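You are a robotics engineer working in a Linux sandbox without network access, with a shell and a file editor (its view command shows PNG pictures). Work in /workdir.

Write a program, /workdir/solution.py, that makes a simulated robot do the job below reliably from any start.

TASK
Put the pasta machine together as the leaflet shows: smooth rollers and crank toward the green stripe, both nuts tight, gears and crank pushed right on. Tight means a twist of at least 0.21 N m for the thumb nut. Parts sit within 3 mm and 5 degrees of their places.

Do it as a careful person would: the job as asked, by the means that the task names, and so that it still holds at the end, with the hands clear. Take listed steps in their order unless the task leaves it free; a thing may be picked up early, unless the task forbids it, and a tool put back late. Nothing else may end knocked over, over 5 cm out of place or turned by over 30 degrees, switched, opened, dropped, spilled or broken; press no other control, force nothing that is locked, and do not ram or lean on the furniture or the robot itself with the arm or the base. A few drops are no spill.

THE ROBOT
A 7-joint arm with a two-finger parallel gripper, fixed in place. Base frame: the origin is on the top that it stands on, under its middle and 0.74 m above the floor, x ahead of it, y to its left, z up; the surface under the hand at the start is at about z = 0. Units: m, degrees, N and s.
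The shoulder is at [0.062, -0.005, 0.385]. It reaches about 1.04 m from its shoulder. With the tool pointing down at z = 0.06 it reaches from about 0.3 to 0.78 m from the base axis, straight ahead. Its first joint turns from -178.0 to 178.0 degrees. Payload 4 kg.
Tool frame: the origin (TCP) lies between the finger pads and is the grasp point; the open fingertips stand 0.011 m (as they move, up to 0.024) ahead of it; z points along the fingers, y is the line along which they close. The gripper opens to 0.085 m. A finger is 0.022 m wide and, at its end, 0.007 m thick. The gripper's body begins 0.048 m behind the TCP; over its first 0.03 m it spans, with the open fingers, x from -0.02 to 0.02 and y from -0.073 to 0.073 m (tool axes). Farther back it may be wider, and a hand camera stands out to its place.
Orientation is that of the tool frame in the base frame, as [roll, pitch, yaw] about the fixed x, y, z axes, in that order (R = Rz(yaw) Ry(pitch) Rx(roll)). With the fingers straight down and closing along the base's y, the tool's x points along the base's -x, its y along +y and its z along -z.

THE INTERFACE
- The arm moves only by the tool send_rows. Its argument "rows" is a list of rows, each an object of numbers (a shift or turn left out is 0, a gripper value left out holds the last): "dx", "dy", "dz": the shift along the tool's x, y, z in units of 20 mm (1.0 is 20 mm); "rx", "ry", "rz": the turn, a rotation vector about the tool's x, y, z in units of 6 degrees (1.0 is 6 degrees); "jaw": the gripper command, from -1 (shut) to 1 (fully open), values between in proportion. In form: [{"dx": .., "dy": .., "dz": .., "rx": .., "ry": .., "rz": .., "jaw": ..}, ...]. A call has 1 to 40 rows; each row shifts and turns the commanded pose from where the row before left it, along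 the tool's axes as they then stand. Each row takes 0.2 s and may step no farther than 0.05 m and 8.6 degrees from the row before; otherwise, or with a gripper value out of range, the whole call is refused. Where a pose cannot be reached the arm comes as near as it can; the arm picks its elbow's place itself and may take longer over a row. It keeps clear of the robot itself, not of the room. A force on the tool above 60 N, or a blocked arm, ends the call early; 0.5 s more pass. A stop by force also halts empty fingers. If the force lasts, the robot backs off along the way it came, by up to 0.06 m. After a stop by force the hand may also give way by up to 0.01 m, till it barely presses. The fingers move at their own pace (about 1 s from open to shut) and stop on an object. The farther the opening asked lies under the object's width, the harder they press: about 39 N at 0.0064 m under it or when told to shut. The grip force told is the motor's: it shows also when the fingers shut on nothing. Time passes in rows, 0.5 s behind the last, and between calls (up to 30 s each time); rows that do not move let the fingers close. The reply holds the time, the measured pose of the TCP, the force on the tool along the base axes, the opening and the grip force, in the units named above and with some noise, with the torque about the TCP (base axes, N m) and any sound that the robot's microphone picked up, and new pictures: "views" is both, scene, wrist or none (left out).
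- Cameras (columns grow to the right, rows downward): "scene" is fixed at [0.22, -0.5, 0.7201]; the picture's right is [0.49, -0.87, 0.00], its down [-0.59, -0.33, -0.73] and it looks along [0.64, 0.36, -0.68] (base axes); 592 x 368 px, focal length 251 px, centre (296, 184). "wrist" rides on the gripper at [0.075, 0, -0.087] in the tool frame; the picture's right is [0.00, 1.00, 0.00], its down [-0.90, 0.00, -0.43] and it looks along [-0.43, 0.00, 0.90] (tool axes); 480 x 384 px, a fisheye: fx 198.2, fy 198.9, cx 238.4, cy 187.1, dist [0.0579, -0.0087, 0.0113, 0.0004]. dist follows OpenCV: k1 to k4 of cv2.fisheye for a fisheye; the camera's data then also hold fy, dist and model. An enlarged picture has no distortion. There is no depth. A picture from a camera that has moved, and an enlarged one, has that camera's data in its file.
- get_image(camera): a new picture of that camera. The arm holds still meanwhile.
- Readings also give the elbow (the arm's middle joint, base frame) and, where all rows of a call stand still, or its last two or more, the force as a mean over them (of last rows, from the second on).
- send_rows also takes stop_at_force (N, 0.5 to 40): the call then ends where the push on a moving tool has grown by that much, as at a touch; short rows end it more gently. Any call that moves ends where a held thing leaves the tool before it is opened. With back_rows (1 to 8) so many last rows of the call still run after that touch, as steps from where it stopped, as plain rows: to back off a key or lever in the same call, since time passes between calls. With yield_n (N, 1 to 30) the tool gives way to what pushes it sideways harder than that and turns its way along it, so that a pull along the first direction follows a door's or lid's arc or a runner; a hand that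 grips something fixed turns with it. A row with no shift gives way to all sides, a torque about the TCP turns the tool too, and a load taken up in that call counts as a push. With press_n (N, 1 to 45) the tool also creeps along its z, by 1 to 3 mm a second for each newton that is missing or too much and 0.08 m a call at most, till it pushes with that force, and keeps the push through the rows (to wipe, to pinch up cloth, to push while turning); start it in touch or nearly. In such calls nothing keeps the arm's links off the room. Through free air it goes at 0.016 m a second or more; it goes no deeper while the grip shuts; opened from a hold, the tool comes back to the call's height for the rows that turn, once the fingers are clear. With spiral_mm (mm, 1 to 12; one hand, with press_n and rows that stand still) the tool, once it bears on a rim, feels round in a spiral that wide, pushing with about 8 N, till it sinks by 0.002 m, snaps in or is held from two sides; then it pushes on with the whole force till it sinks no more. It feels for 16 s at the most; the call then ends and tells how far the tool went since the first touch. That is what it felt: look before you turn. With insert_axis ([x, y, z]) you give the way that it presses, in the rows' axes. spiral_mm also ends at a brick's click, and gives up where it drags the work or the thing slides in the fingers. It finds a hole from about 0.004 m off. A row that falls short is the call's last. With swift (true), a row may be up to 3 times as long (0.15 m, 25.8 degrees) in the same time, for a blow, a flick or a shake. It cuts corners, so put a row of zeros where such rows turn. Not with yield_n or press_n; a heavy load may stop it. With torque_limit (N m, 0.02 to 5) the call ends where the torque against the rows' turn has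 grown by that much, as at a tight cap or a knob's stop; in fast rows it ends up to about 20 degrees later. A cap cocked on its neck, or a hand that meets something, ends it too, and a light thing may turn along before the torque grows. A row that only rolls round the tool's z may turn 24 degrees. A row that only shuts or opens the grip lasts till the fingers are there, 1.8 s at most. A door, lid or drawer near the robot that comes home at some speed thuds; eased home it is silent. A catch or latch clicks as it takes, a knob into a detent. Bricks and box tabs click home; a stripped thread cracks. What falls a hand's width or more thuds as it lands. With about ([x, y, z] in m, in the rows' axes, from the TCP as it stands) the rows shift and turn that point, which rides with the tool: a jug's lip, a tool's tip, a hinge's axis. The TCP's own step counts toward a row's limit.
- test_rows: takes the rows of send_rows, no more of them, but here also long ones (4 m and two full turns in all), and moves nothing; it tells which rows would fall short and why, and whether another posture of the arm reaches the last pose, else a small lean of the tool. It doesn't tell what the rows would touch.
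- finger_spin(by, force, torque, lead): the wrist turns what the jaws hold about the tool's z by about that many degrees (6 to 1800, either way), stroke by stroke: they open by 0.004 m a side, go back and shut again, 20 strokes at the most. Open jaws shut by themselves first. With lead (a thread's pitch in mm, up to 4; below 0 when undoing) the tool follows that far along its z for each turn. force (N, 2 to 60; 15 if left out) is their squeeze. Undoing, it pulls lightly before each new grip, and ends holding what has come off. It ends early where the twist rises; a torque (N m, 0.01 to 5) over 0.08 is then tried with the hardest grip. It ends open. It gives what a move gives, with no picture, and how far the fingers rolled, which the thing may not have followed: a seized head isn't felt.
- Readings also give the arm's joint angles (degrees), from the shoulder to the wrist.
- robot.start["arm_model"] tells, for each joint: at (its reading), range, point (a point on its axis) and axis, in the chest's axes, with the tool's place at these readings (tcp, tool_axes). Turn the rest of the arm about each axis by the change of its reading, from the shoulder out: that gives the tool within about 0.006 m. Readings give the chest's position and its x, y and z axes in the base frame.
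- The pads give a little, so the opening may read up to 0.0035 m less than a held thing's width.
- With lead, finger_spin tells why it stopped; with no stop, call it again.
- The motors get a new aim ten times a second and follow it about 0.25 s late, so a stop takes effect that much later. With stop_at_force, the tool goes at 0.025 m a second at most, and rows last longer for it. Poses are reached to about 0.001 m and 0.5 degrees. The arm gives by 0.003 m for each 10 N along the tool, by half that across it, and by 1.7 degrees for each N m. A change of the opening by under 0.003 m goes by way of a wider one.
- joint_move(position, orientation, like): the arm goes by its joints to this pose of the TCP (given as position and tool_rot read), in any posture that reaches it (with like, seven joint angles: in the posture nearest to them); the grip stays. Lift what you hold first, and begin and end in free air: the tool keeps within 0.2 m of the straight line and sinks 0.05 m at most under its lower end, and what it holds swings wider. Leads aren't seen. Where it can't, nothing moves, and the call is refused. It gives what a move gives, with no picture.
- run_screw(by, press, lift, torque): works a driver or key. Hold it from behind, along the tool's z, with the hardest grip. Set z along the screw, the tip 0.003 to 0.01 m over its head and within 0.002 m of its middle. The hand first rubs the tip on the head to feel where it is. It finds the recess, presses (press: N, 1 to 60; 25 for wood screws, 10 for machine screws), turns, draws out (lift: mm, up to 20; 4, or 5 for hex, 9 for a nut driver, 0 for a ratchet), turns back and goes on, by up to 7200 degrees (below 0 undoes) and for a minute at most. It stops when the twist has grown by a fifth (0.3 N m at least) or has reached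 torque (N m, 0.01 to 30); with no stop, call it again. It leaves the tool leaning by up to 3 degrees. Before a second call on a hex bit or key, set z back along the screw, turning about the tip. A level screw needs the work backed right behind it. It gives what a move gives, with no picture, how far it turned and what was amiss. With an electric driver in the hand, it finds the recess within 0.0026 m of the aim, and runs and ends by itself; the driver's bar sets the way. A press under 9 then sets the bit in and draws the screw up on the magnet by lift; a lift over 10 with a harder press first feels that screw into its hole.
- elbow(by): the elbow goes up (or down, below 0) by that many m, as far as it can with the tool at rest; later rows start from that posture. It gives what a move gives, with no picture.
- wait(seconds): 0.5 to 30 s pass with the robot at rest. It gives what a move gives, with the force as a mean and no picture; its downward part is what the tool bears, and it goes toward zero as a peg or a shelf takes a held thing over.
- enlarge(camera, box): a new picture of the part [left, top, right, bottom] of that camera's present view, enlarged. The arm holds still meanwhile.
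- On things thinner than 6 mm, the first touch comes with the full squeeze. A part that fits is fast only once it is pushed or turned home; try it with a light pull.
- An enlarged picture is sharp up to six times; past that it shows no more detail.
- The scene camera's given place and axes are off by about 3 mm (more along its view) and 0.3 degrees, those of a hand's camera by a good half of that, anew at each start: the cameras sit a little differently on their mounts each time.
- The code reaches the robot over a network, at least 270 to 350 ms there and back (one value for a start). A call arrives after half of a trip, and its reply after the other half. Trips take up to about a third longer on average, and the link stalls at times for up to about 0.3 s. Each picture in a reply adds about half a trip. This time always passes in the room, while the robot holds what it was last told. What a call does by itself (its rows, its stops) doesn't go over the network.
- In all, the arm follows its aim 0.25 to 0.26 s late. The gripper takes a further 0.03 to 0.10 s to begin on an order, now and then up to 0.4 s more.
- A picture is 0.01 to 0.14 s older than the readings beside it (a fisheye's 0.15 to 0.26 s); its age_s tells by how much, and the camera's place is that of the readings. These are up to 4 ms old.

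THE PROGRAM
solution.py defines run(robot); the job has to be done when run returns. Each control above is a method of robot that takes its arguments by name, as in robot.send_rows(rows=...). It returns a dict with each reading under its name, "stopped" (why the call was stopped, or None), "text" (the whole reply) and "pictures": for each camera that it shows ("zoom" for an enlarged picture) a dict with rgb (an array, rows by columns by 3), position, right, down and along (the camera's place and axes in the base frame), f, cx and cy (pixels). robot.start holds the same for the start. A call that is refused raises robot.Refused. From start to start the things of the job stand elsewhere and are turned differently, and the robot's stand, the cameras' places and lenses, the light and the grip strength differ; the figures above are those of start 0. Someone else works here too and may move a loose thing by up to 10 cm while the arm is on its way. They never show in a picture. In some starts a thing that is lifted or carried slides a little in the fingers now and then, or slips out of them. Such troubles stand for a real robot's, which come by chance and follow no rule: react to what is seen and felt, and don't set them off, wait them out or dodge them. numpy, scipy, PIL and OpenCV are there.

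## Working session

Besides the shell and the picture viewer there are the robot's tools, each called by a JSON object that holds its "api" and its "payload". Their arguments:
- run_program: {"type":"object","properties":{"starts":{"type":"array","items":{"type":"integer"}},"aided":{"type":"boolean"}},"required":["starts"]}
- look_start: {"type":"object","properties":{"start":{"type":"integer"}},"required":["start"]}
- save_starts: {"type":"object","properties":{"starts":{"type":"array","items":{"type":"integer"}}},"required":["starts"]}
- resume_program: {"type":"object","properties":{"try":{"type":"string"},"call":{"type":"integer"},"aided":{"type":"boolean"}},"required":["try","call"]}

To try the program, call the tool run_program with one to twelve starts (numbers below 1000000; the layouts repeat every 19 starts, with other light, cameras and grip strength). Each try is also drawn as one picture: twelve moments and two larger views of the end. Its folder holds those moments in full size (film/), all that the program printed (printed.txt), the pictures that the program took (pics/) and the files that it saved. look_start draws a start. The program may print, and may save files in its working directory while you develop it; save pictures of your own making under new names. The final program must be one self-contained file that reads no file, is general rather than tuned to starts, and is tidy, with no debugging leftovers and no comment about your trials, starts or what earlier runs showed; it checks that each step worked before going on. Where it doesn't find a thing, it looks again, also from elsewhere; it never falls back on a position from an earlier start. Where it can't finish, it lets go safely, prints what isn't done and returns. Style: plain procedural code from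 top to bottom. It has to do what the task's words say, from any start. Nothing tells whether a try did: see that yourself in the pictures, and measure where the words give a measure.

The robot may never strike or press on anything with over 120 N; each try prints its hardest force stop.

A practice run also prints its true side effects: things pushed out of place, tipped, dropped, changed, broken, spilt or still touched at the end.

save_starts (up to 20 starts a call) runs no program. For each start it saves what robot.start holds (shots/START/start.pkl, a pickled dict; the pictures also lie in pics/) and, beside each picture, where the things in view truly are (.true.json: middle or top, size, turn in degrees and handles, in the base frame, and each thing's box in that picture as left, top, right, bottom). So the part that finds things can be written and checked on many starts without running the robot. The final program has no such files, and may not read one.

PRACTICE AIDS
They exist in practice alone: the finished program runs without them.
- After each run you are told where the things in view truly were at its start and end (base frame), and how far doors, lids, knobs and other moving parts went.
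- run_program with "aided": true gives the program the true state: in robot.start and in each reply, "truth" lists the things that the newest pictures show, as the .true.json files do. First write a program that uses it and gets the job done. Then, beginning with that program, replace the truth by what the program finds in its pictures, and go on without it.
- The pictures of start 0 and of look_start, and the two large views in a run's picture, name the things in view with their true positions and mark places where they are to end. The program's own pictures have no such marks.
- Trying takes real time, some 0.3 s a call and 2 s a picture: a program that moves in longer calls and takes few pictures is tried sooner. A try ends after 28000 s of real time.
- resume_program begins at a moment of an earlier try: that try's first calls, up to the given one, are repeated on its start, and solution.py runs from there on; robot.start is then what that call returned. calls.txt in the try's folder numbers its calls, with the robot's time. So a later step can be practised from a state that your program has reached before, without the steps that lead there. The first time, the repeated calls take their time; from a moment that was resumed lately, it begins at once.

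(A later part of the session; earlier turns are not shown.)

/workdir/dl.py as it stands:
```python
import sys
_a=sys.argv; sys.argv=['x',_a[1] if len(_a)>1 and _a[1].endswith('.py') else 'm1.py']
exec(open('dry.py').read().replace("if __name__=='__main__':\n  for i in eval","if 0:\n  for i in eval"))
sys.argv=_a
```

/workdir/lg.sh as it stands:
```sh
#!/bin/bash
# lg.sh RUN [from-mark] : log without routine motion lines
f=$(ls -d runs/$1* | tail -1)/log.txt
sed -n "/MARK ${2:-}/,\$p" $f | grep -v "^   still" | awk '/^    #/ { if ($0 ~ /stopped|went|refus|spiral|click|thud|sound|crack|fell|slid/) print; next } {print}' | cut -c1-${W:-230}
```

```bash
cd /workdir && W=170 ./lg.sh 029_start55 roller4 | grep -v "^    found" | head -60; cat src/h_plan.py
```

```text
== MARK roller4 call 182 real 490
plan grooved (323.5 -181.5 0.0 | 0.0 0.0 1.5) ('(-8.8 0.0 29.0 | 0.0 -38.0 0.0)', '(0.0 38.5 115.5 | 45.0 0.0 180.0)')
  close grooved (6.9 2.5 0.0 | 0.0 0.0 -0.1) 0.12
   moved grooved [(np.float64(0.6624700427055359), '(989.1 223.5 0.0 | 0.0 0.0 129.0)')]
plan grooved (406.7 -224.8 0.0 | 0.0 0.0 84.9) None
stage grooved None
MISHAP Trouble('it could not be taken') None
cal (541.3 95.2 0.0 | 0.0 0.0 45.0) 0.774768353528154 [-0.3368  0.4624 -1.9592] [-0.0239  0.1115  0.0395]
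plan grooved (405.5 -225.9 0.0 | 0.0 0.0 85.1) None
stage grooved None
MISHAP Trouble('it could not be taken') None
cal (541.2 94.9 0.0 | 0.0 0.0 44.9) 0.8142655367231638 [-0.1782  0.4693 -1.9666] [-0.0123  0.0583  0.086 ]
plan grooved (406.3 -224.5 0.0 | 0.0 0.0 85.1) None
stage grooved None
TROUBLE Traceback (most recent call last):
  File "solution.py", line 2523, in run
    step()
    ~~~~^^
  File "solution.py", line 2380, in build_step
    raise mishap or Trouble("it would not go right into its place")
  File "solution.py", line 2372, in build_step
    part = found or set_part(*BUILD[step])
                    ~~~~~~~~^^^^^^^^^^^^^^
  File "solution.py", line 2265, in set_part
    return set_roller(kind, y)
  File "solution.py", line 2222, in set_roller
    goal = fetch(kind, goals)
  File "solution.py", line 2093, in fetch
    raise Trouble("it could not be taken")
<run_path>.Trouble: it could not be taken



# ---------------------------------------------------------------- choosing how to hold a part
# A grasp is the tool's pose in the part's axes, with the width held and a cost.
# It tilts about the line along which the fingers close, and leans across that line.

TILTS = (0, 10, -10, 20, -20, 30, -30, 38, -38, 45, -45, 52, -52)
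BACK, OPEN, FLOOR = 0.06, 0.008, 1.6
BOTH_WAYS = (np.eye(4), turn(Z, 180))
PAD = np.stack(np.meshgrid(span(0.011, 0.001), [0], np.arange(-0.03, 0.0005, 0.001)), -1).reshape(-1, 3)


def grasp(cost, width, tip):
    return {"cost": cost, "width": width * MM, "pose": tip @ shift(z=-fingertip(width * MM))}


def pinch(cost, width, x, y, yaw, tilt, low, high, lean=0):
    """A grasp on two flat sides, with the pads bearing between two heights round x, y (mm)."""
    G = turn(Z, yaw) @ turn(X, lean) @ DOWN @ turn(Y, tilt)
    pad = apply(G, PAD)
    rise = low * MM - pad[:, 2].min() + abs(G[2, 1]) * ((width * MM + OPEN) / 2 + 0.007)
    bearing = pad[pad[:, 2] + rise <= max(high * MM, pad[:, 2].min() + rise)].mean(0)
    return [grasp(cost + abs(tilt) + 4 * abs(lean), width, shift(x * MM - bearing[0], y * MM - bearing[1], rise) @ G)]


def clasp(cost, width, x, y, yaw, tilt, past, lean=0):
    """A grasp on something round that lies along x, with the fingertips about so many mm past its axis, if there is one."""
    radius = width / 2 * MM
    G = turn(Z, yaw) @ DOWN @ turn(Y, tilt)
    pad = apply(G, PAD)
    slant = 0.008 * abs(G[0, 2])
    deep = min(past * MM + slant, radius - FLOOR * MM - (radius + OPEN / 2 + 0.007) * abs(np.sin(np.radians(lean))))
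    if deep < 0.0035 + slant / 2:
        return []
    rise = -deep - pad[:, 2].min()
    bearing = pad[np.abs(pad[:, 2] + rise) < 0.001].mean(0)
    tip = shift(x * MM, y * MM, radius) @ turn(X, lean) @ shift(-bearing[0], 0, rise) @ G
    return [grasp(cost + abs(tilt) + abs(lean), width, tip)]


def tipping(cost, yaw, tilt):
    """A slanting grasp on a gear that keeps the fingers off the table, lying as well as on its rim."""
    G = DOWN @ turn(Y, tilt)
    sine, cosine = np.abs(G[[0, 2], 2])
    tip = shift(np.sign(G[0, 2]) * (12 - FLOOR - 11 * cosine) * MM, 0, (FLOOR + 11 * sine) * MM)
    return dict(grasp(cost, 24, turn(Z, yaw) @ tip @ G), lying=ON_RIM @ turn(Z, 180 * (G[0, 2] < 0) - yaw))


def by_cost(ways):
    return sorted(ways, key=lambda way: way["cost"])


def grasps(kind):
    """The ways to hold a part so that it can be fitted, the cheapest first."""
    ways = []
    for tilt in TILTS:
        for yaw in (0, 180):
            if kind == "frame":
                ways += pinch(0, 16, 0, 0, yaw + 90, tilt, 100, 124) + pinch(8, 16, 0, 0, yaw + 90, tilt, 108, 124)
            elif kind == "bar":
                ways += pinch(0, 16, 0, 0, yaw + 90, tilt, 14.8, 22.5)
            elif kind == "tie":
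                ways += pinch(0, 18, 0, 0, yaw, tilt, FLOOR, 10)
            elif kind == "chute":
                for x in (0, -12, 12, -24, 24):
                    ways += pinch(abs(x), 12, x, 0, yaw, tilt, 47, 62)
            elif kind in ("smooth", "grooved"):
                for lean in (0, -9, 9):
                    ways += clasp(0, 24, 0, 0, yaw, tilt, 6, lean) + clasp(2, 24, 0, 0, yaw, tilt, 4, lean)
            elif kind == "nut" and tilt == 0:
                for more in range(0, 180, 18):
                    ways += pinch(0, 27.7, 0, 0, yaw + more, tilt, 3, 14)
            elif kind == "wheel" and tilt == 0:
                ways += clasp(0, 24, -11.5, 0, yaw, 0, 5) + clasp(0, 24, 11.5, 0, yaw, 0, 5)
            elif family(kind) == "crank" and (-tilt if yaw else tilt) in (0, 10, 20):
                ways += clasp(0 if tilt else 18, 20, 60, 70 if kind == "crank" else -70, yaw, tilt, 6)
    return by_cost(ways)


def shifting_grasps(kind):
    """All the ways to hold a part that only has to go to another spot of the table."""
    sides = {"tie": (18, 0, 1.3, 10), "bar": (16, 90, 10, 22.5), "frame": (16, 90, 100, 124)}
    ways = grasps(kind)
    for tilt in TILTS:
        for yaw in (0, 180):
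            if kind in sides:
                width, turned, low, high = sides[kind]
                for lean in (6, -6, 11, -11):
                    ways += pinch(40, width, 0, 0, yaw + turned, tilt, low, high, lean)
                for x in (-25, 25) * (kind == "tie"):
                    ways += pinch(30, width, x, 0, yaw, tilt, FLOOR, high)
            elif kind in ("nut", "gear"):
                for more in range(0, 180, 18):
                    ways += pinch(0, 27.7 if kind == "nut" else 24, 0, 0, yaw + more, tilt, FLOOR, 14)
            elif kind == "wheel":
                ways += clasp(0, 24, 0, 0, yaw, tilt, 6) + pinch(5, 14, 0, 0, yaw + 90, tilt, 6, 22)
            elif family(kind) == "crank":
                side = 1 if kind == "crank" else -1
                for y in (25, 35, 45):
                    ways += pinch(abs(y - 35) / 3, 5, 25.5, side * y, yaw + 90, tilt, 4, 16.5)
                for x, y in ((5, 0), (10, 0), (48, 70), (64, 70)):
                    ways += clasp(5, 20, x, side * y, yaw, tilt, 6)
            elif kind in ("smooth", "grooved"):
                for x, lean in ((-25, 0), (25, 0), (0, 14), (0, -14)):
                    ways += clasp(20, 24, x, 0, yaw, tilt, 6, lean)
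    return by_cost(ways)


# Where a part that lies anyhow can be held: width, closing line, the axis that it is round about (if any), region.
ROLLER_SITES = [(24, Y, X, box((-45, 45), (0, 0), (12, 12)))]
SITES = {"frame": [(16, X, None, box((0, 0), (-62, 62), (18, 124)))]
         + [(width, Y, None, box((-7, 7), (y, y), (30, 80))) for width, y in ((24, 0), (24, 0), (14, -55), (14, 55))],
         "chute": [(12, Y, None, box((-50, 50), (0, 0), (48, 62)))], "smooth": ROLLER_SITES, "grooved": ROLLER_SITES,
         "bar": [(16, X, None, box((0, 0), (-50, 50), (14, 25)))]
         + [(width, Y, None, box((-9, 9), (y, y), (-2, 12))) for width, y in ((51.6, 0), (32.6, -34.5), (32.6, 34.5))],
         "tie": [(18, Y, None, box((-60, 60), (0, 0), (1, 9))), (10, Z, None, box((-60, 60), (-7, 7), (5, 5)))],
         "nut": [(27.7, Y, Z, box((0, 0), (0, 0), (2, 12))), (14, Z, None, box((-12, 12), (-12, 12), (7, 7)))],
         "gear": [(24, Y, Z, box((0, 0), (0, 0), (2, 12))), (14, Z, None, box((-10, 10), (-10, 10), (7, 7)))],
         "crank": [(5, X, None, box((25.5, 25.5), (15, 55), (5, 15))), (13, Z, None, box((25.5, 25.5), (15, 55), (10, 10))),
                   (20, Y, X, box((36, 74), (70, 70), (10, 10))), (20, Y, X, box((4, 18), (0, 0), (10, 10)))]}


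def resting(kind, axis, angles):
    """Poses in which a part, turned by each angle about the axis, just touches the table under its middle."""
    poses = [turned_in_place(kind, UPRIGHT, turn(axis, angle)) for angle in angles]
    return [shift(z=-corners_of(SHAPES[kind], T)[:, 2].min()) @ T for T in poses]


def ways_to_rest(kind):
    """The kinds as which a part can be laid on the table, the most useful first, each with the poses to let it go in."""
    if kind in ("smooth", "grooved"):
        return [(kind, [turned_in_place(kind, UPRIGHT, turn(X, roll)) for roll in range(-60, 61, 10)])]
    if kind == "gear":
        return [("wheel", [ON_RIM @ turn(Z, spin) for spin in range(0, 360, 10)]), (kind, resting(kind, X, (0, 180)))]
    if kind == "crank":
        return [(kind, [UPRIGHT]), ("crank over", [CRANK_OVER])]
    angles = {"bar": (0, 0, 12, -12), "tie": (0, 0, 180, 180, 45, -45, 135, -135), "nut": (0, 180)}.get(kind, [0])
    return [(kind, resting(kind, Y if kind == "bar" else X, angles))]


def holds_from_any_side(kind, T, rests):
    """Grasps on a part that lies anyhow, each with a pose in which it can be let go, the cheapest first."""
    shape = SHAPES[kind]
    body = np.vstack([body_points(kind, 0)[:1500], outline(shape, Z, 0.0015)[0]])
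    holds = []
    for _ in range(40000):
        width, closing, axis, region = SITES[kind][RANDOM.integers(len(SITES[kind]))]
        rest = rests[RANDOM.integers(len(rests))]
        spin, swing, aside, deep = RANDOM.uniform([0, 0, -0.007, 0.0035], [360, 360, 0.007, 0.011])
        axes = (UPRIGHT if axis is None else turn(axis, spin))[:3, :3] @ np.roll(np.eye(3), closing.argmax() - 1, 0)
        tip = pose(RANDOM.uniform(*region), axes) @ turn(Y, swing) @ shift(aside, 0, deep)
        slants = np.degrees(np.arccos(np.clip([-place[2] @ tip[:, 2] for place in (T, rest)], -1, 1)))
        if slants.max() > (85 if kind in ("frame", "chute") else 60):
            continue
        way = grasp(np.hypot(*slants) * 0.7, width, tip)
        fingers = np.array(finger_boxes(way["width"] + OPEN))
        higher = max(FLOOR * MM - corners_of({"boxes": fingers}, rest @ way["pose"])[:, 2].min(), 0)
        bearing = np.all([within(apply(tip, PAD + Y * side * (width / 2 - 1.2) * MM), shape, 0) for side in (-1, 1)], axis=0)
        if higher > 0.014 or bearing.sum() < 25:
            continue
        points = apply(inv(way["pose"]), body)[:, None]
        fingers = np.vstack([finger_boxes(way["width"] + OPEN / 2), hand_boxes(way["width"] + OPEN)[-6:]])
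        if np.all((points > fingers[:, 0] - 0.001) & (points < fingers[:, 1] + 0.001), axis=2).any():
            continue
        lever = np.linalg.norm(apply(tip, PAD[bearing].mean(0)) - body[:1500].mean(0))
        cost = way["cost"] + 2500 / bearing.sum() + 700 * lever + 3000 * higher + 10 * (np.abs(rest[2, :3]).max() < 0.9)
        holds += [dict(way, cost=cost, pose=way["pose"] @ turned, lying=shift(z=higher) @ rest) for turned in BOTH_WAYS]
        if len(holds) > 1500:
            break
    clear = [hold for hold in holds if corners_of({"boxes": hand_boxes(hold["width"])}, hold["lying"] @ hold["pose"])[:, 2].min() > 0.001]
    return by_cost(clear)


def astride_fin():
    """Poses and openings with which the fingers stand loosely on both sides of the chute's fin, the least slanting first."""
    for lean in (0, 15, -15, 22, -22, 29, -29, 36, -36):
        gap, slope = 0.024 + abs(lean) * 0.0002, np.radians(lean)
        for tilt in (0, 15, -15, 30, -30):
            height = 0.044 + gap / 2 * abs(np.sin(slope)) + 0.011 * abs(np.sin(np.radians(tilt)))
            for yaw in (0, 180):
                tip = shift(0, 0.006 * np.tan(slope), height) @ turn(X, lean) @ turn(Z, yaw) @ DOWN @ turn(Y, tilt)
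                yield tip @ shift(z=-fingertip(gap)), gap


def room_for(poses, gap, world):
    """The least clearance of the empty hand at the poses, or -1 where the arm cannot take one of them."""
    if any(joints_for(T) is None for T in poses):
        return -1
    room = 0.04
    for T in poses:
        room = min(room, clearance(moving_boxes(T, gap, False), world))
        if room < 0.001:
            break
    return room


def room_to_pick(kind, place, way, world):
    T = place @ way["pose"]
    way_in = [T, T @ shift(z=-0.015), T @ shift(z=-0.035), T @ shift(z=-BACK), shift(z=0.025) @ T]
    room = room_for(way_in, way["width"] + OPEN, world)
    if room < 0.001 or "lying" in way or family(kind) not in ("chute", "crank"):
        return room
    return min(room, clearance(placed(T, hand_boxes(way["width"] + OPEN)), placed(place, SHAPES[kind]["boxes"])))


def room_to_put(goal, hold, world):
    T = goal["pose"] @ hold.get("lying", np.eye(4)) @ hold["pose"]
    way = [shift(*(goal["entry"] * k)) @ T for k in (1, 0.5, 0.15, 0)] + [shift(*move) @ T for move in goal.get("onward", [])[::3]]
    return room_for(way + [way[-1] @ shift(z=-0.02), way[-1] @ shift(z=-0.04)], hold["width"] + 0.006, world)


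def best_way(part, ways, goals):
    """The cheapest grasp and goal with room at both ends, or None."""
    world = obstacles(part)
    pairs = sorted((way["cost"] + goal["cost"], i, j) for i, way in enumerate(ways) for j, goal in enumerate(goals))
    at_pick, best = {}, None
    for cost, i, j in pairs:
        if best is not None and cost >= best[0]:
            break
        if i not in at_pick:
            at_pick[i] = room_to_pick(part["kind"], part["pose"], ways[i], world)
        if at_pick[i] < 0.001:
            continue
        room = room_to_put(goals[j], ways[i], world)
        if room >= 0.001:
            ends = part["pose"], goals[j]["pose"] @ ways[i].get("lying", np.eye(4))
            first, last = (joints_for(T @ ways[i]["pose"]) for T in ends)
            cost += max(0.003 - min(room, at_pick[i]), 0) * 2000
            cost += (max(abs(first[6]), abs(last[6]), 130) - 130) / 8 + 25 - min(first[5], last[5], 25)
            if best is None or cost < best[0]:
                best = cost, ways[i], dict(goals[j], pose=ends[1], spot=goals[j]["pose"])
    return None if best is None else best[1:]


def can_pick(kind, place, ways, world):
    return any(room_to_pick(kind, place, way, world) >= 0.001 for way in ways)


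def suited(kind, goals, world):
    """The cheaper grasps with which a part can be brought to one of the goals."""
    ways = []
    for way in grasps(kind):
        if ways and way["cost"] > ways[0]["cost"] + 25:
            break
        if any(room_to_put(goal, way, world) >= 0.001 for goal in goals):
            ways.append(way)
    return ways


def goal_at(x, y, z, turned, entry, cost=0.0):
    """A place on the machine (mm, its axes) and the way back out of it, from where the part is brought in."""
    return {"pose": S["machine"] @ shift(x * MM, y * MM, z * MM) @ turned, "cost": cost,
            "entry": S["machine"][:3, :3] @ np.array(entry) * MM}


def room_on_table(points, world):
    """How far each point of the table is from the nearest thing and from the table's front edge."""
    room = apply(inv(S["table"]), points)[..., 1] + 0.245
    for middle, axes, half in zip(*world):
        if middle[2] > 0:
            beyond = np.abs((points - middle * [1, 1, 0]) @ axes.T) - half
            room = np.minimum(room, np.linalg.norm(np.maximum(beyond, 0), axis=-1))
    return room


def way_to_free_spot(part, holds, kind, ways, world):
    """One of the holds, and a goal on the open table from which the part, then of that kind, can be taken in one of the ways."""
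    around = obstacles(part)
    holds = [hold for hold in holds if room_to_pick(part["kind"], part["pose"], hold, around) >= 0.001]
    if not holds or not ways:
        return None
    near = part["pose"][:3, 3]
    x, y = np.meshgrid(span(0.55, 0.005), span(0.3, 0.005))
    room = room_on_table(apply(S["table"], np.dstack([x, y, 0 * x])), world).astype(np.float32)
    rim = apply(holds[0].get("lying", UPRIGHT), outline(SHAPES[part["kind"]], Z, 0.01)[0]) * [1, 1, 0]
    spots = np.stack(np.meshgrid(span(0.44, 0.02), span(0.2, 0.02), [0]), -1).reshape(-1, 3)
    middles = apply(S["table"], spots)
    out = np.linalg.norm(middles[:, :2] - SHOULDER[:2], axis=1)
    options = []
    for yaw in range(0, 360, 30):
        points = spots[:, None] + apply(turn(Z, yaw), rim - rim.mean(0))
        least = sample(room, (points[..., :2] + [0.55, 0.3]) / 0.005).min(1)
        costs = 250 * np.maximum(0.07 - least, 0) + 40 * np.abs(out - 0.46) + 10 * np.linalg.norm(middles - near, axis=1)
        options += [(costs[i], yaw, i) for i in np.nonzero((least > 0.012) & (out > 0.26) & (out < 0.7))[0]]
    goals, tried = [], []
    for cost, yaw, i in sorted(options):
        if len(goals) == 30 or len(tried) == 900:
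            break
        if all(yaw != other or np.linalg.norm(spots[i] - spot) > 0.05 for other, spot in tried):
            tried.append((yaw, spots[i]))
            goal = {"pose": S["table"] @ flat(*spots[i, :2], yaw) @ shift(*-rim.mean(0)), "entry": Z * 0.03, "cost": cost}
            if can_pick(kind, goal["pose"], ways, world) and any(room_to_put(goal, hold, around) >= 0.001 for hold in holds):
                goals.append(goal)
    return best_way(part, holds, goals)
```

```bash
cd /workdir && cat st.py lib.py t21.py; ls runs 2>/dev/null | tail -3; ls
```

```text
# exec this: state(run, mark) loads S from a run's marks, with the fake robot
exec(open('dl.py').read())
from collections import Counter
def state(run,name):
    run=sorted(glob.glob('runs/%s*'%run))[-1]
    S.clear(); S.update(pickle.loads(pickle.load(open(run+'/marks.pkl','rb'))[name][1])); S['robot']=Fake(); S['robot'].T=S['tool']; S['robot'].gap=S['gap']; S.setdefault('table',S['machine'])
def why(kind,place,way,world):
    T=place@way['pose']
    way_in=[T,T@shift(z=-0.015),T@shift(z=-0.035),T@shift(z=-BACK),shift(z=0.025)@T]
    for U in way_in:
        if joints_for(U) is None:
            q=joints_for(U,90)
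            return 'ik' if q is None else 'j'+''.join(str(k+1) for k in range(7) if not JOINT_LOW[k]<q[k]<JOINT_HIGH[k])
    for U in way_in:
        mb=moving_boxes(U,way['width']+OPEN,False)
        if clearance(mb,world)<0.001:
            for j in range(len(world[0])):
                for i in range(len(mb[0])):
                    if clearance(tuple(a[i:i+1] for a in mb),tuple(a[j:j+1] for a in world))<0.001: return 'h%d-w%d@%s'%(i,j,np.round(apply(inv(S['machine']),world[0][j])*1000).astype(int))
    return 'ok' if room_to_pick(kind,place,way,world)>=0.001 else 'own'
def why_put(goal,hold,world):
    T = goal["pose"] @ hold.get("lying", np.eye(4)) @ hold["pose"]
    way = [shift(*(goal["entry"] * k)) @ T for k in (1, 0.5, 0.15, 0)] + [shift(*move) @ T for move in goal.get("onward", [])[::3]]
    way+=[way[-1] @ shift(z=-0.02), way[-1] @ shift(z=-0.04)]
    for U in way:
        if joints_for(U) is None:
            q=joints_for(U,90)
            return 'ik' if q is None else 'j'+''.join(str(k+1) for k in range(7) if not JOINT_LOW[k]<q[k]<JOINT_HIGH[k])
    for U in way:
        mb=moving_boxes(U,hold['width']+0.006,False)
        if clearance(mb,world)<0.001:
            for j in range(len(world[0])):
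                for i in range(len(mb[0])):
                    if clearance(tuple(a[i:i+1] for a in mb),tuple(a[j:j+1] for a in world))<0.001: return 'h%d-w%d@%s'%(i,j,np.round(apply(inv(S['machine']),world[0][j])*1000).astype(int))
    return 'ok'
import glob,pickle,sys,time
for f in sorted(glob.glob('/workdir/src/[a-z]_*.py'))+['/workdir/src/dbg.py']:
    exec(compile(open(f).read(),f,'exec'))
def log(*a): print(*a)
def load(prefix):
    run=sorted(glob.glob('/workdir/runs/%s*'%prefix))[-1]
    return pickle.load(open(run+'/pics.pkl','rb'))
def vw(p):
    S['gap']=p.get('gap',0.085); return view_of(p)
def overlay(v,items,sc=2,gain=1.3,crop=None):
    im=cv2.resize(np.clip(v['rgb'][:,:,::-1]*gain,0,255).astype(np.uint8),None,fx=sc,fy=sc,interpolation=cv2.INTER_CUBIC)
    for k,T in items:
        pts,d=visible_edges(SHAPES[k],T,v,step=0.003)
        for u in project(v,apply(inv(camera_of(v))@T,pts)):
            cv2.circle(im,(int(round((u[0]+.5)*sc-.5)),int(round((u[1]+.5)*sc-.5))),1,(0,255,0),-1)
    return im
def sheet(ims,cols):
    ims=list(ims); h=max(i.shape[0] for i in ims); w=max(i.shape[1] for i in ims)
    ims=[np.pad(i,((0,h-i.shape[0]),(0,w-i.shape[1]),(0,0))) for i in ims]
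    while len(ims)%cols: ims.append(np.zeros_like(ims[0]))
    cv2.imwrite('/workdir/tmp/a.png',np.vstack([np.hstack(ims[j:j+cols]) for j in range(0,len(ims),cols)]))
# dry test of recovering parts that lie anyhow:  t21.py CASES SEEDS
import sys,warnings; warnings.simplefilter("ignore")
ARGS=sys.argv[1:]; sys.argv=['x']
exec(open('st.py').read())
_forget=forget; LASTF=[]
def forget(part): LASTF.append(part); return _forget(part)
def find_again(kind,spots):
    p=LASTF.pop(); p['fresh']=True; p['tries']=0; S['parts'].append(p); OUT.append('search')
_set_down=set_down
def set_down(goal):
    part=S['held']; _set_down(goal); k=family(part['kind']); T=part['pose']
    if part['astray']:
        side=max(SIDES[k]+[OVER@s for s in SIDES[k]],key=lambda s:s[2,:3]@T[2,:3]+0.1*abs(s[2,2])); T=levelled(k,T,side)
        if k not in('smooth','grooved','nut','gear'): part.update(as_it_lies(k,shift(z=-corners_of(SHAPES[k],T)[:,2].min())@T))
def draw_out(): follow([shift(z=0.03)@S['tool']]); return True
def rest(kind,side):
    T=side; c=corners_of(SHAPES[kind],T); m=(c.min(0)+c.max(0))/2
    return shift(-m[0],-m[1],-c[:,2].min())@T
CASES={'frame_flat':(0,'frame',shift(z=-0.003)@turn(Y,2.8)@rest('frame',ON_X)),'frame_end':(0,'frame',rest('frame',ON_Y)),'frame_over':(0,'frame',rest('frame',OVER)),
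 'bar_over':(7,'bar',rest('bar',OVER)),'bar_side':(7,'bar',rest('bar',ON_X)),'tie_side':(9,'tie',rest('tie',ON_Y)),'nut_rim':(10,'nut',rest('nut',ON_X)),
 'crank_hub':(16,'crank',rest('crank',ON_X)),'crank_over':(16,'crank',rest('crank',OVER)),'gear_tilt':(12,'gear',shift(z=0.004)@turn(X,25)),
 'chute_slope':(2,'chute',shift(z=0.04)@turn(X,130)@shift(z=-0.02))}
ONM={'bar_shafts':(7,'bar',shift(-0.098,0,0.119-0.0135)),'tie_rollers':(9,'tie',shift(0,0.0,0.127)@turn(Z,70)),'nut_rollers':(10,'nut',shift(0.03,-0.034,0.127)),
 'nut_plate':(10,'nut',shift(0.1,0.068,0.01)),'nut_stud':(10,'nut',shift(-0.08,0,0.161)),'roller_chute':(3,'smooth',shift(0,-0.06,0.0)@shift(z=0.012)@turn(Z,0)@shift(y=-0.03,z=-0.012)),
 'roller_top':(3,'smooth',shift(0,-0.008,0.116)@turn(Z,4)),'roller_slot2':(3,'smooth',shift(0,-0.022,0.103)),'gear_plate':(12,'gear',shift(-0.102,0.02,0.014)),
 'gear_by':(12,'gear',shift(-0.125,0.02,0.0)),'crank_by':(16,'crank',shift(0.115,-0.05,0.0)),'chute_top':(2,'chute',shift(0,0,0.124)@turn(Z,20)),'frame_plate':(1,'frame',shift(0.04,0,0.01))}
def setup_case(i,step,seed):
    layout(i,0)
    for k in range(step):
        kind=BUILD[k][0]; p=min(loose_parts(kind),key=lambda p:apart(p['pose'],S['machine'])[0]); p.update(kind=kind,pose=place_of(k),fitted=True)
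names=list(CASES)+list(ONM) if ARGS[0]=='all' else ARGS[0].split(',')
for name in names:
  res=[]
  for seed in eval(ARGS[1]):
    step,kind,T=(CASES|ONM)[name]; rng=np.random.default_rng(seed); i=seed%19
    setup_case(i,step,seed); _forget(loose_parts(kind)[0])
    if name in CASES:
        w=obstacles(); w=tuple(a[1:] for a in w)
        for n in range(99999):
            k=0.3+n/3000; U=S['machine']@flat(rng.uniform(-k,k),rng.uniform(-0.2,0.1),rng.uniform(0,360))@T
            if clearance(placed(U,SHAPES[kind]['boxes']),w)>0.004 and 0.25<np.linalg.norm(U[:2,3]-SHOULDER[:2])<0.7: break
    else: U=S['machine']@T
    part=dict(as_it_lies(kind,U),fresh=True); S['parts'].append(part)
    for o in loose_parts(kind):
        if o is not part: o.update(fitted=True,kind=o['kind'])
    OUT.clear(); t=time.time()
    try: build_step(step); ok='ok'
    except (Trouble,RuntimeError) as e:
        ok='FAIL '+str(e)[:30]
        if '-t' in ARGS: import traceback; traceback.print_exc(); print('\n'.join(OUT))
    lays=[o.split()[2]+('-' if o.endswith('None') else '') if o.startswith('stage lay') else 's' if o=='search' else o.split()[1]+('-' if o.endswith('None') else '*') for o in OUT if o!='unreachable']
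    res.append('%d:%s[%s]%.0fs'%(i,ok,','.join(lays)[:60],time.time()-t))
  print(name,' '.join(res),flush=True)
029_start59
029_start60
029_start69
ck.py
dall.sh
dims.py
dl.py
draw.py
dry.py
e.py
e1.py
e2.py
e3.py
e4.py
e5.py
e6.py
e7.py
e8.py
e9.py
ed.py
fin.py
kin.py
lg.sh
lib.py
m1.py
mk.py
mk.sh
mont.py
pics
runs
sheet.py
shots
show.py
solution.py
src
st.py
start0
t1.py
t10.py
t11.py
t12.py
t13.py
t14.py
t15.py
t16.py
t17.py
t17.sh
t2.py
t20.py
t21.py
t3.py
t4.py
t5.py
t6.py
t7.py
t8.py
t9.py
tcal.py
tcal2.py
tdet.py
theld.py
tlay.py
tmp
tplan.py
vis.py
x0.py
x1.py
x2.py
x3.py
x4.py
x5.py
x9.py
xlib.py
```

```bash
cd /workdir && grep -h "check crank" runs/02[7-9]*/log.txt | cut -c1-150; W=130 ./lg.sh 029_start44 crank | grep -A22 DOUBT | head -40; W=130 ./lg.sh 029_start58 chute | head -30
```

```text
  check crank (0.4 1.3 -0.2 | -0.3 0.0 0.0) 0.60 machine (0.4 -0.3 0.0 | 0.0 0.0 -0.0) 0.62 1
  check crank (1.7 0.0 -0.6 | -0.8 0.0 0.0) 0.51 machine (0.9 -0.8 0.0 | 0.0 0.0 0.0) 0.65 1
  check crank (-0.2 1.8 -0.6 | 0.1 0.0 -0.0) 0.57 machine (-0.1 -0.5 0.0 | 0.0 0.0 0.0) 0.70 1
  check crank (-1.0 -2.4 -0.8 | -1.1 0.0 -0.0) 0.65 machine (0.8 -0.9 0.0 | 0.0 0.0 -0.0) 0.60 1
  check crank (0.5 1.3 -0.9 | 0.4 0.0 0.0) 0.62 machine (1.1 0.0 0.0 | 0.0 0.0 -0.1) 0.67 1
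  check crank (0.2 1.2 -0.9 | -0.2 0.0 -0.0) 0.69 machine (0.2 -0.1 0.0 | 0.0 0.0 -0.4) 0.67 1
  check crank (-0.2 -3.0 -0.7 | -0.6 0.0 -0.0) 0.71 machine (0.0 0.7 0.0 | 0.0 0.0 -0.4) 0.72 1
  check crank (0.2 1.1 0.1 | -0.8 0.0 0.0) 0.63 machine (0.8 0.1 0.0 | 0.0 0.0 -0.3) 0.71 1
  check crank (2.6 -1.3 -0.3 | -0.2 0.0 0.0) 0.55 machine (1.0 -0.8 0.0 | 0.0 0.0 0.2) 0.64 1
  check crank (-0.8 -1.5 -0.2 | -1.0 0.0 0.0) 0.65 machine (-0.2 1.6 0.0 | 0.0 0.0 -0.9) 0.76 1
  check crank (1.4 -0.9 0.4 | -0.2 0.0 0.0) 0.56 machine (0.1 -0.2 0.0 | 0.0 0.0 0.2) 0.65 1
  check crank (-2.4 -0.7 -1.6 | -0.2 0.0 0.0) 0.71 machine (1.1 -0.6 0.0 | 0.0 0.0 -0.2) 0.64 1
  check crank (-2.8 1.8 -0.3 | -1.4 0.0 0.0) 0.71 machine (0.1 -0.2 0.0 | 0.0 0.0 -0.1) 0.75 5
  check crank (-2.3 0.8 -1.3 | 2.9 0.0 0.0) 0.43 machine (-0.1 -0.9 0.0 | 0.0 0.0 0.2) 0.58 1
  check crank (-0.1 -3.6 -0.2 | 0.8 0.0 0.0) 0.61 machine (-0.3 0.1 0.0 | 0.0 0.0 0.3) 0.71 1
  check crank (0.9 0.6 -1.6 | -1.1 0.0 0.0) 0.14 machine (1.5 -1.4 0.0 | 0.0 0.0 -1.4) 0.31 1
  check crank (-2.7 0.6 -0.5 | 1.5 0.0 -0.0) 0.50 machine (-0.8 0.3 0.0 | 0.0 0.0 0.1) 0.67 5
  check crank (-1.3 -1.0 0.0 | -1.2 0.0 0.0) 0.67 machine (1.3 0.4 0.0 | 0.0 0.0 -0.6) 0.70 1
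  check crank (-0.1 2.3 -0.1 | -0.2 0.0 0.0) 0.57 machine (1.1 -0.4 0.0 | 0.0 0.0 0.0) 0.69 1
  check crank (-0.7 -2.3 -2.6 | -1.1 0.0 0.0) 0.52 machine (-0.3 0.9 0.0 | 0.0 0.0 -1.6) 0.66 1
  check crank (-2.9 0.7 -1.3 | -1.6 0.0 0.0) 0.64 machine (-1.1 -0.4 0.0 | 0.0 0.0 -0.0) 0.71 5
  check crank (-1.6 -1.4 -0.8 | -2.2 0.0 0.0) 0.67 machine (-1.1 -0.4 0.0 | 0.0 0.0 -0.2) 0.68 1
  check crank (0.0 1.8 -0.7 | -0.2 0.0 -0.0) 0.67 machine (0.4 -0.2 0.0 | 0.0 0.0 -0.3) 0.73 1
  check crank (-2.0 -0.7 -1.9 | 0.0 0.0 -0.0) 0.72 machine (1.5 -1.4 0.0 | 0.0 0.0 -0.1) 0.65 1
DOUBT
cal (540.6 -95.6 0.0 | 0.0 0.0 135.1) 0.9565217391304348 [ 0.0945 -1.5671 -2.1393] [ 0.0499 -0.0891  0.0038]
  check crank (-2.8 1.8 -0.3 | -1.4 0.0 0.0) 0.71 machine (0.1 -0.2 0.0 | 0.0 0.0 -0.1) 0.75 5
    found crank (50.9 -52.7 131.8 | -3.6 5.5 97.7) share 0.52 merit 0.08
    found crank (-18.4 -57.1 143.8 | -179.5 0.9 99.6) share 0.54 merit 0.01
    found crank (52.0 -50.4 129.1 | -6.2 -2.5 99.4) share 0.49 merit 0.04
    found crank (49.1 -52.7 129.0 | -0.7 7.0 98.3) share 0.49 merit 0.09
    found crank (-27.4 -57.6 143.0 | -176.6 -2.8 87.9) share 0.39 merit 0.03
    found crank (-37.8 -58.1 143.7 | -177.5 -1.8 91.5) share 0.36 merit 0.06
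    found crank (-38.0 -57.4 154.2 | -169.2 1.5 85.8) share 0.35 merit 0.03
    found crank (-34.3 -57.9 143.5 | -177.8 -0.0 89.3) share 0.43 merit 0.03
    found crank (-78.8 241.0 65.3 | -77.2 -15.9 -30.8) share 0.46 merit 0.09
    found crank (-81.5 218.9 20.4 | -8.7 2.8 -34.8) share 0.45 merit 0.04
    found crank (-84.3 225.3 55.3 | -50.4 -11.3 -35.5) share 0.40 merit 0.07
    found crank (-84.7 204.1 39.1 | -34.0 -9.1 -28.5) share 0.37 merit 0.07
    found crank (86.3 -57.5 116.5 | -90.4 2.7 0.5) share 0.73 merit -0.10
    found crank (134.3 250.0 67.6 | -136.0 5.2 -0.9) share 0.37 merit -0.01
    found crank (160.6 182.5 19.1 | 106.0 15.8 133.2) share 0.37 merit 0.09
    found crank (184.7 281.1 46.1 | -51.2 -21.1 -166.9) share 0.42 merit 0.05
    found crank (124.5 225.5 79.4 | -105.1 -8.1 -14.4) share 0.32 merit 0.03
    found crank (38.5 -76.7 57.2 | 82.1 71.8 172.4) share 0.77 merit 0.01
    found crank (19.1 -62.9 126.4 | -0.8 4.6 89.5) share 0.57 merit 0.07
    found crank (-60.4 -74.8 21.7 | 111.2 -10.0 87.9) share 0.56 merit -0.03
== MARK chute call 82 real 234
plan chute (-400.1 21.6 0.0 | 0.0 0.0 37.8) None
stage chute ('(-5.2 0.0 73.9 | 0.0 -20.0 0.0)', '(-440.0 -40.0 0.0 | 0.0 0.0 150.0)')
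  close chute (-0.9 0.5 0.0 | 0.0 0.0 0.0) 0.73
  held chute (0.1 -0.2 0.2 | 0.0 0.6 0.0) 0.68 (0.5 -0.1 1.3 | 0.0 0.2 0.0) 0.58
    #95 t205 (-436.1 -42.5 76.2 | -0.1 -19.8 150.1) F [ 0.8  0.2 -1.2] M [-0.07 -0.01 -0.01] g12.0/32 q -31 46 16 132 21 15 38 sto
plan chute (-439.0 -40.0 0.0 | 0.0 0.0 150.2) ('(-14.6 0.0 73.2 | 0.0 -10.0 0.0)', '(0.0 0.0 10.0 | 0.0 0.0 180.0)')
  close chute (-0.0 0.6 0.0 | 0.0 0.0 0.1) 0.58
  held chute (0.0 -0.2 0.1 | 0.0 -0.5 0.0) 0.70 (0.0 -0.2 0.3 | 0.0 -0.6 0.0) 0.71
    #112 t245 (15.7 -0.6 81.2 | 0.1 -9.8 -180.0) F [ 0.1 -0.2  0.6] M [ 0.01 -0.06 -0.01] g11.8/32 q 18 50 2 100 5 39 24 stopped i
  in -0.1
  seat chute (-1.4 0.7 -0.1 | 0.1 -0.0 0.1)
  check chute (0.3 1.4 5.2 | 0.0 0.0 0.0) 0.70 machine (-0.5 -0.3 0.0 | 0.0 0.0 0.1) 0.76 1
DOUBT
cal (470.8 95.8 0.0 | 0.0 0.0 45.0) 0.8777890466531441 [-2.2065  0.4279 -0.2674] [-0.06   -0.1058  0.0024]
  check chute (2.2 -1.0 1.0 | 0.0 0.0 0.0) 0.89 machine (-0.0 -0.6 0.0 | 0.0 0.0 0.0) 0.73 5
== MARK roller1 call 149 real 381
stage tie ('(0.0 -0.0 26.2 | 0.0 -0.0 180.0)', '(160.3 99.9 0.0 | 0.0 0.0 -30.0)')
  close tie (-0.5 -0.3 0.0 | 0.0 0.0 -0.1) 0.96
  held tie (0.0 -0.0 -0.4 | 0.0 0.1 -0.1) 0.93 (0.0 -0.0 -0.8 | 0.0 0.3 -0.1) 0.93
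    #163 t333 (158.5 100.9 26.1 | 0.1 0.2 150.0) F [-0.8 -0.9  0.8] M [ 0.01 -0.08 -0.02] g17.5/32 q 31 59 -1 88 2 32 -18 stopped 
plan smooth (-233.0 -135.9 0.0 | 0.0 0.0 5.4) ('(-0.0 -2.9 30.1 | 9.0 0.0 -0.0)', '(0.0 -47.0 103.0 | 0.0 0.0 180.0)')
  close smooth (-0.2 -0.6 0.0 | 0.0 0.0 0.1) 0.74
  held smooth (-0.0 0.2 0.3 | -0.0 0.1 0.1) 0.74 (-0.0 0.2 0.7 | -0.0 0.2 0.2) 0.75
    #178 t373 (0.1 -43.4 135.1 | 9.0 0.2 -179.9) F [ 0.7 -0.7 -2.4] M [ 0.01 -0.01 -0.04] g24.0/31 q 9 39 -6 112 26 27 9 stopped i
  in 0.3
  seat smooth (0.3 -0.5 0.3 | -0.0 0.1 0.1)
  check smooth (1.1 0.2 -0.4 | 0.0 0.0 0.0) 0.70 machine (-0.1 0.1 0.0 | 0.0 0.0 0.1) 0.76 1
== MARK roller2 call 181 real 470
plan smooth (-310.2 -207.0 0.0 | 0.0 0.0 175.9) ('(-0.0 3.2 32.0 | -9.0 0.0 0.0)', '(0.0 -30.5 109.5 | -45.0 0.0 0.0)')
```

```bash
cd /workdir && cat src/e_see.py | sed -n 1,226p
```

```text
# ---------------------------------------------------------------- pictures, and fitting shapes to their edges

def view_of(picture):
    axes = Rotation.from_matrix(np.stack([picture["right"], picture["down"], picture["along"]], 1)).as_matrix()
    tones = cv2.GaussianBlur(np.sqrt(picture["rgb"].astype(np.float32) + 4) * 10, (0, 0), 0.7)
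    return {"told": pose(picture["position"], axes), "f": np.array([picture["f"], picture.get("fy", picture["f"])]),
            "middle": np.array([picture["cx"], picture["cy"]]) - 0.5, "dist": picture.get("dist"),
            "rgb": picture["rgb"], "tones": tones, "gap": S["gap"]}


def hues_only(view):
    """The view with brightness left out, so that glints and shadows make no edges."""
    logs = np.log(cv2.GaussianBlur(view["rgb"].astype(np.float32), (0, 0), 1.0) + 10)
    return dict(view, tones=150 * (logs - logs.mean(2, keepdims=True)))


def camera_of(view):
    return view["told"] @ twist(S["mount"])


def tool_of(view):
    return view["told"] @ inv(CAMERA)


def project(view, points):
    """Pixels of points given in the camera's own axes."""
    if view["dist"] is None:
        return view["f"] * points[..., :2] / np.maximum(points[..., 2:], 1e-3) + view["middle"]
    off = np.linalg.norm(points[..., :2], axis=-1, keepdims=True) + 1e-9
    angle = np.arctan2(off, points[..., 2:])
    bent = angle * (1 + sum(k * angle ** (2 * i + 2) for i, k in enumerate(view["dist"])))
    return view["f"] * points[..., :2] * bent / off + view["middle"]


def inside(view, pixels, border=3):
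    height, width = view["rgb"].shape[:2]
    return np.all((pixels > border) & (pixels < np.array([width, height]) - 1 - border), axis=-1)


def sample(image, pixels):
    pixels = pixels.astype(np.float32)
    return cv2.remap(image, pixels[..., 0], pixels[..., 1], cv2.INTER_LINEAR, borderMode=cv2.BORDER_REPLICATE)


def photograph(points):
    """An enlarged picture from the hand's camera that takes in the given points."""
    pixels = project(S["lens"], apply(inv(S["tool"] @ CAMERA), points))
    low, high = np.clip(pixels.min(0), 20, [400, 320]), np.clip(pixels.max(0), 60, [460, 364])
    distance = np.linalg.norm(apply(inv(S["tool"] @ CAMERA), points).mean(0))
    middle, half = (low + high) / 2, np.maximum((high - low) / 2 + 4, np.array([38, 30]) * max(1, 0.3 / distance))
    frame = np.clip(np.r_[middle - half, middle + half], 0, [480, 384, 480, 384])
    picture = S["robot"].enlarge(camera="wrist", box=[int(v) for v in frame])["pictures"]["zoom"]
    keep(None, picture)
    return view_of(picture)


def corners_of(shape, T, margin=0.0):
    boxes = np.array(shape["boxes"]) + np.array([[-margin], [margin]])
    pick = np.indices((2, 2, 2)).reshape(3, -1).T
    return apply(T, boxes[:, pick, np.arange(3)].reshape(-1, 3))


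def outline(shape, eye, step):
    """Points along a shape's edges as seen from the eye, and the edges' directions there."""
    lines = list(shape["lines"])
    for a, b, radius in shape["rods"]:
        axis = unit(b - a)
        out = eye - a - axis * ((eye - a) @ axis)
        sine = radius / max(np.linalg.norm(out), radius * 1.01)
        for side in (-1, 1):
            offset = radius * (unit(out) * sine + side * np.cross(axis, unit(out)) * np.sqrt(1 - sine**2))
            lines.append((a + offset, b + offset))
    points, directions = [], []
    for a, b in lines:
        n = max(1, int(np.linalg.norm(b - a) / step))
        points.append(a + np.outer((np.arange(n) + 0.5) / n, b - a))
        directions.append(np.tile(unit(b - a), (n, 1)))
    for middle, axis, radius in shape["rings"]:
        u, v = across(axis)
        angles = np.linspace(0, 2 * np.pi, max(24, int(9 * radius / step)), endpoint=False)
        points.append(middle + radius * (np.outer(np.cos(angles), u) + np.outer(np.sin(angles), v)))
        directions.append(np.outer(-np.sin(angles), u) + np.outer(np.cos(angles), v))
    return np.vstack(points), np.vstack(directions)


def first_hit(eye, rays, solids, shrink=0.0):
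    """After how many lengths of each ray the nearest of the solids begins."""
    result = np.full(len(rays), np.inf)
    for normals, offsets in solids:
        rate = rays @ normals.T
        t = (offsets - shrink - normals @ eye) / np.where(np.abs(rate) < 1e-12, 1e-12, rate)
        enter, leave = np.maximum(np.where(rate < 0, t, 0).max(1), 0), np.where(rate >= 0, t, np.inf).min(1)
        result = np.where(enter < leave, np.minimum(result, enter), result)
    return result


def hidden(points, eye, solids, shrink=0.0003):
    return first_hit(eye, points - eye, solids, shrink) < 1


def behind_hand(view, points):
    to_tool = inv(tool_of(view))
    solids = [box_solid(b) for b in finger_boxes(view["gap"]) + [box((-20, 20), (-70, 70), (-90, -55))]]
    return hidden(apply(to_tool, points), apply(to_tool, camera_of(view)[:3, 3]), solids, -0.001)


def visible_edges(shape, T, view, others=(), step=0.002):
    """The points of a shape's edges that a view shows, in the shape's axes, with their directions."""
    eye = camera_of(view)[:3, 3]
    points, directions = outline(shape, apply(inv(T), eye), step)
    world = apply(T, points)
    seen = inside(view, project(view, apply(inv(camera_of(view)), world)))
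    seen &= ~hidden(points, apply(inv(T), eye), shape["solids"]) & ~behind_hand(view, world)
    for other in others:
        back = inv(other["pose"])
        seen &= ~hidden(apply(back, world), apply(back, eye), SHAPES[other["kind"]]["solids"])
    return points[seen], directions[seen]


def pixels_and_normals(view, T, points, directions):
    to_camera = inv(camera_of(view)) @ T
    pixels = project(view, apply(to_camera, points))
    along = unit(project(view, apply(to_camera, points + directions * 1e-4)) - pixels)
    return pixels, along[:, ::-1] * [1, -1]


def nearest_edges(view, pixels, normals, reach):
    """For each pixel, how far along its normal the likeliest edge lies, and how strong that is."""
    steps = np.arange(-np.ceil(reach) - 1.5, np.ceil(reach) + 1.6, 0.5)
    line = pixels[:, None] + steps[:, None] * normals[:, None]
    along = normals[:, None, ::-1] * [1, -1]
    profile = sum(sample(view["tones"], line + k * along) for k in (-1.5, 0, 1.5)) / 3
    slope = np.linalg.norm(profile[:, 2:] - profile[:, :-2], axis=2)
    before, here, after, steps = slope[:, :-2], slope[:, 1:-1], slope[:, 2:], steps[2:-2]
    score = np.where((here >= before) & (here >= after), np.sqrt(here) * np.exp(-(steps / reach) ** 2), 0)
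    at = np.arange(len(score)), score.argmax(1)
    bend = np.minimum(before[at] - 2 * here[at] + after[at], -1e-6)
    return steps[at[1]] + 0.25 * np.clip((before[at] - after[at]) / bend, -1, 1), np.where(score[at] > 0, here[at], 0)


ON_TABLE = np.eye(6)[[0, 1, 5]]


def fit(shape, T, views, free=ON_TABLE, others=(), reaches=(8, 5, 3, 2, 2), calibrate=False, give=0.01):
    """Move a shape along the free twists till its edges lie on those in the views.

    Returns the pose and the share of its edges that were found.
    """
    spread = np.where(np.linalg.norm(free[:, 3:], axis=1) < 0.5, give, 15 * give)
    if calibrate:
        spread = np.r_[spread, [0.0015] * 3, [0.003] * 3]
    gone = np.r_[np.zeros(len(free)), S["mount"] if calibrate else []]
    share = 0.0
    for reach in reaches:
        slopes, misses, strengths = [], [], []
        for view in views:
            points, directions = visible_edges(shape, T, view, others)
            if len(points) < 4:
                continue
            pixels, normals = pixels_and_normals(view, T, points, directions)
            miss, strength = nearest_edges(view, pixels, normals, reach)
            to_camera = inv(camera_of(view)) @ T
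            moved = [to_camera @ twist(way * 1e-5) for way in free]
            if calibrate:
                moved += [twist(-way * 1e-5) @ to_camera for way in np.eye(6)]
            slopes.append(np.stack([((project(view, apply(M, points)) - pixels) * normals).sum(1) / 1e-5 for M in moved], 1))
            misses.append(miss)
            strengths.append(strength)
        if not slopes:
            return T, 0.0
        J, miss, strength = np.vstack(slopes), np.concatenate(misses), np.concatenate(strengths)
        x = np.zeros(len(spread))
        for _ in range(6):
            weight = np.clip((strength - 2) / 8, 0, 1) / (1 + ((miss - J @ x) / (reach / 4)) ** 2) / (reach / 2) ** 2
            x = np.linalg.solve(J.T @ (J * weight[:, None]) + np.diag(spread**-2.0), J.T @ (weight * miss) - gone / spread**2)
        gone = gone + x
        T = T @ twist(x[:len(free)] @ free)
        if calibrate:
            S["mount"] = gone[-6:]
        share = np.mean((np.abs(miss - J @ x) < 1.3) & (strength > 4))
    return T, share


def fit_close(kind, T, views, free, others=(), give=0.01):
    """Fit a part to near views; one with grooves or teeth first by its colour's outline, a gear then tooth by tooth."""
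    if kind == "grooved" and give >= 0.01:
        T = fit(SHAPES[kind], T, [hues_only(view) for view in views], free, others, (12, 8, 5))[0]
        return fit(SHAPES[kind], T, views, free, others, (4, 3, 2, 2))
    if kind not in TEETH:
        return fit(SHAPES[kind], T, views, free, others, give=give)
    reaches = (16, 10, 6, 4) if len(views) == 1 else (6, 4)
    T = fit(SHAPES[kind], T, [hues_only(view) for view in views], free, others, reaches, give=3 * give)[0]
    shape = max(TEETH[kind], key=lambda shape: fit(shape, T, views, free, others, (4, 2), give=give)[1])
    return fit(shape, T, views, free, others, (4, 3, 2, 2), give=give)


def look_from(target, distance, lowest=0.0, heading_near=None, slant=25):
    """A clear, reachable tool pose whose camera looks down on the target, best one first."""
    world = obstacles()
    toward_robot = np.degrees(np.arctan2(SHOULDER[1] - target[1], SHOULDER[0] - target[0]))
    now = joints_for(S["tool"], 12)
    options = []
    for lean in (0, 12, -12, 24, -24, 36):
        outward = turn(Z, toward_robot) @ turn(Y, lean) @ turn(Z, -toward_robot)
        for back in sorted({0, lean / 2, lean}, key=abs):
            if abs(back) > slant:
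                continue
            eye = target + apply(turn(Z, toward_robot) @ turn(Y, back), Z * distance)
            for yaw in range(0, 360, 15):
                T = outward @ turn(Z, yaw) @ DOWN
                T[:3, 3] = eye - T[:3, :3] @ CAMERA[:3, 3]
                sight = unit(apply(inv(T @ CAMERA), target))
                q = joints_for(T)
                if q is None or T[2, 3] < lowest or abs(sight[0]) > 0.35 or not -0.5 < sight[1] < -0.15:
                    continue
                if heading_near is None:
                    swing = abs(q[6] - (0 if now is None else now[6])) / 12
                else:
                    swing = abs((heading(T) - heading_near + 180) % 360 - 180) / 2
                options.append((abs(lean) / 2 + abs(back) + swing, T))
    for cost, T in sorted(options, key=lambda option: option[0]):
        if clearance(moving_boxes(T, S["gap"]), world) > 0.022:
            return T
    return None
```

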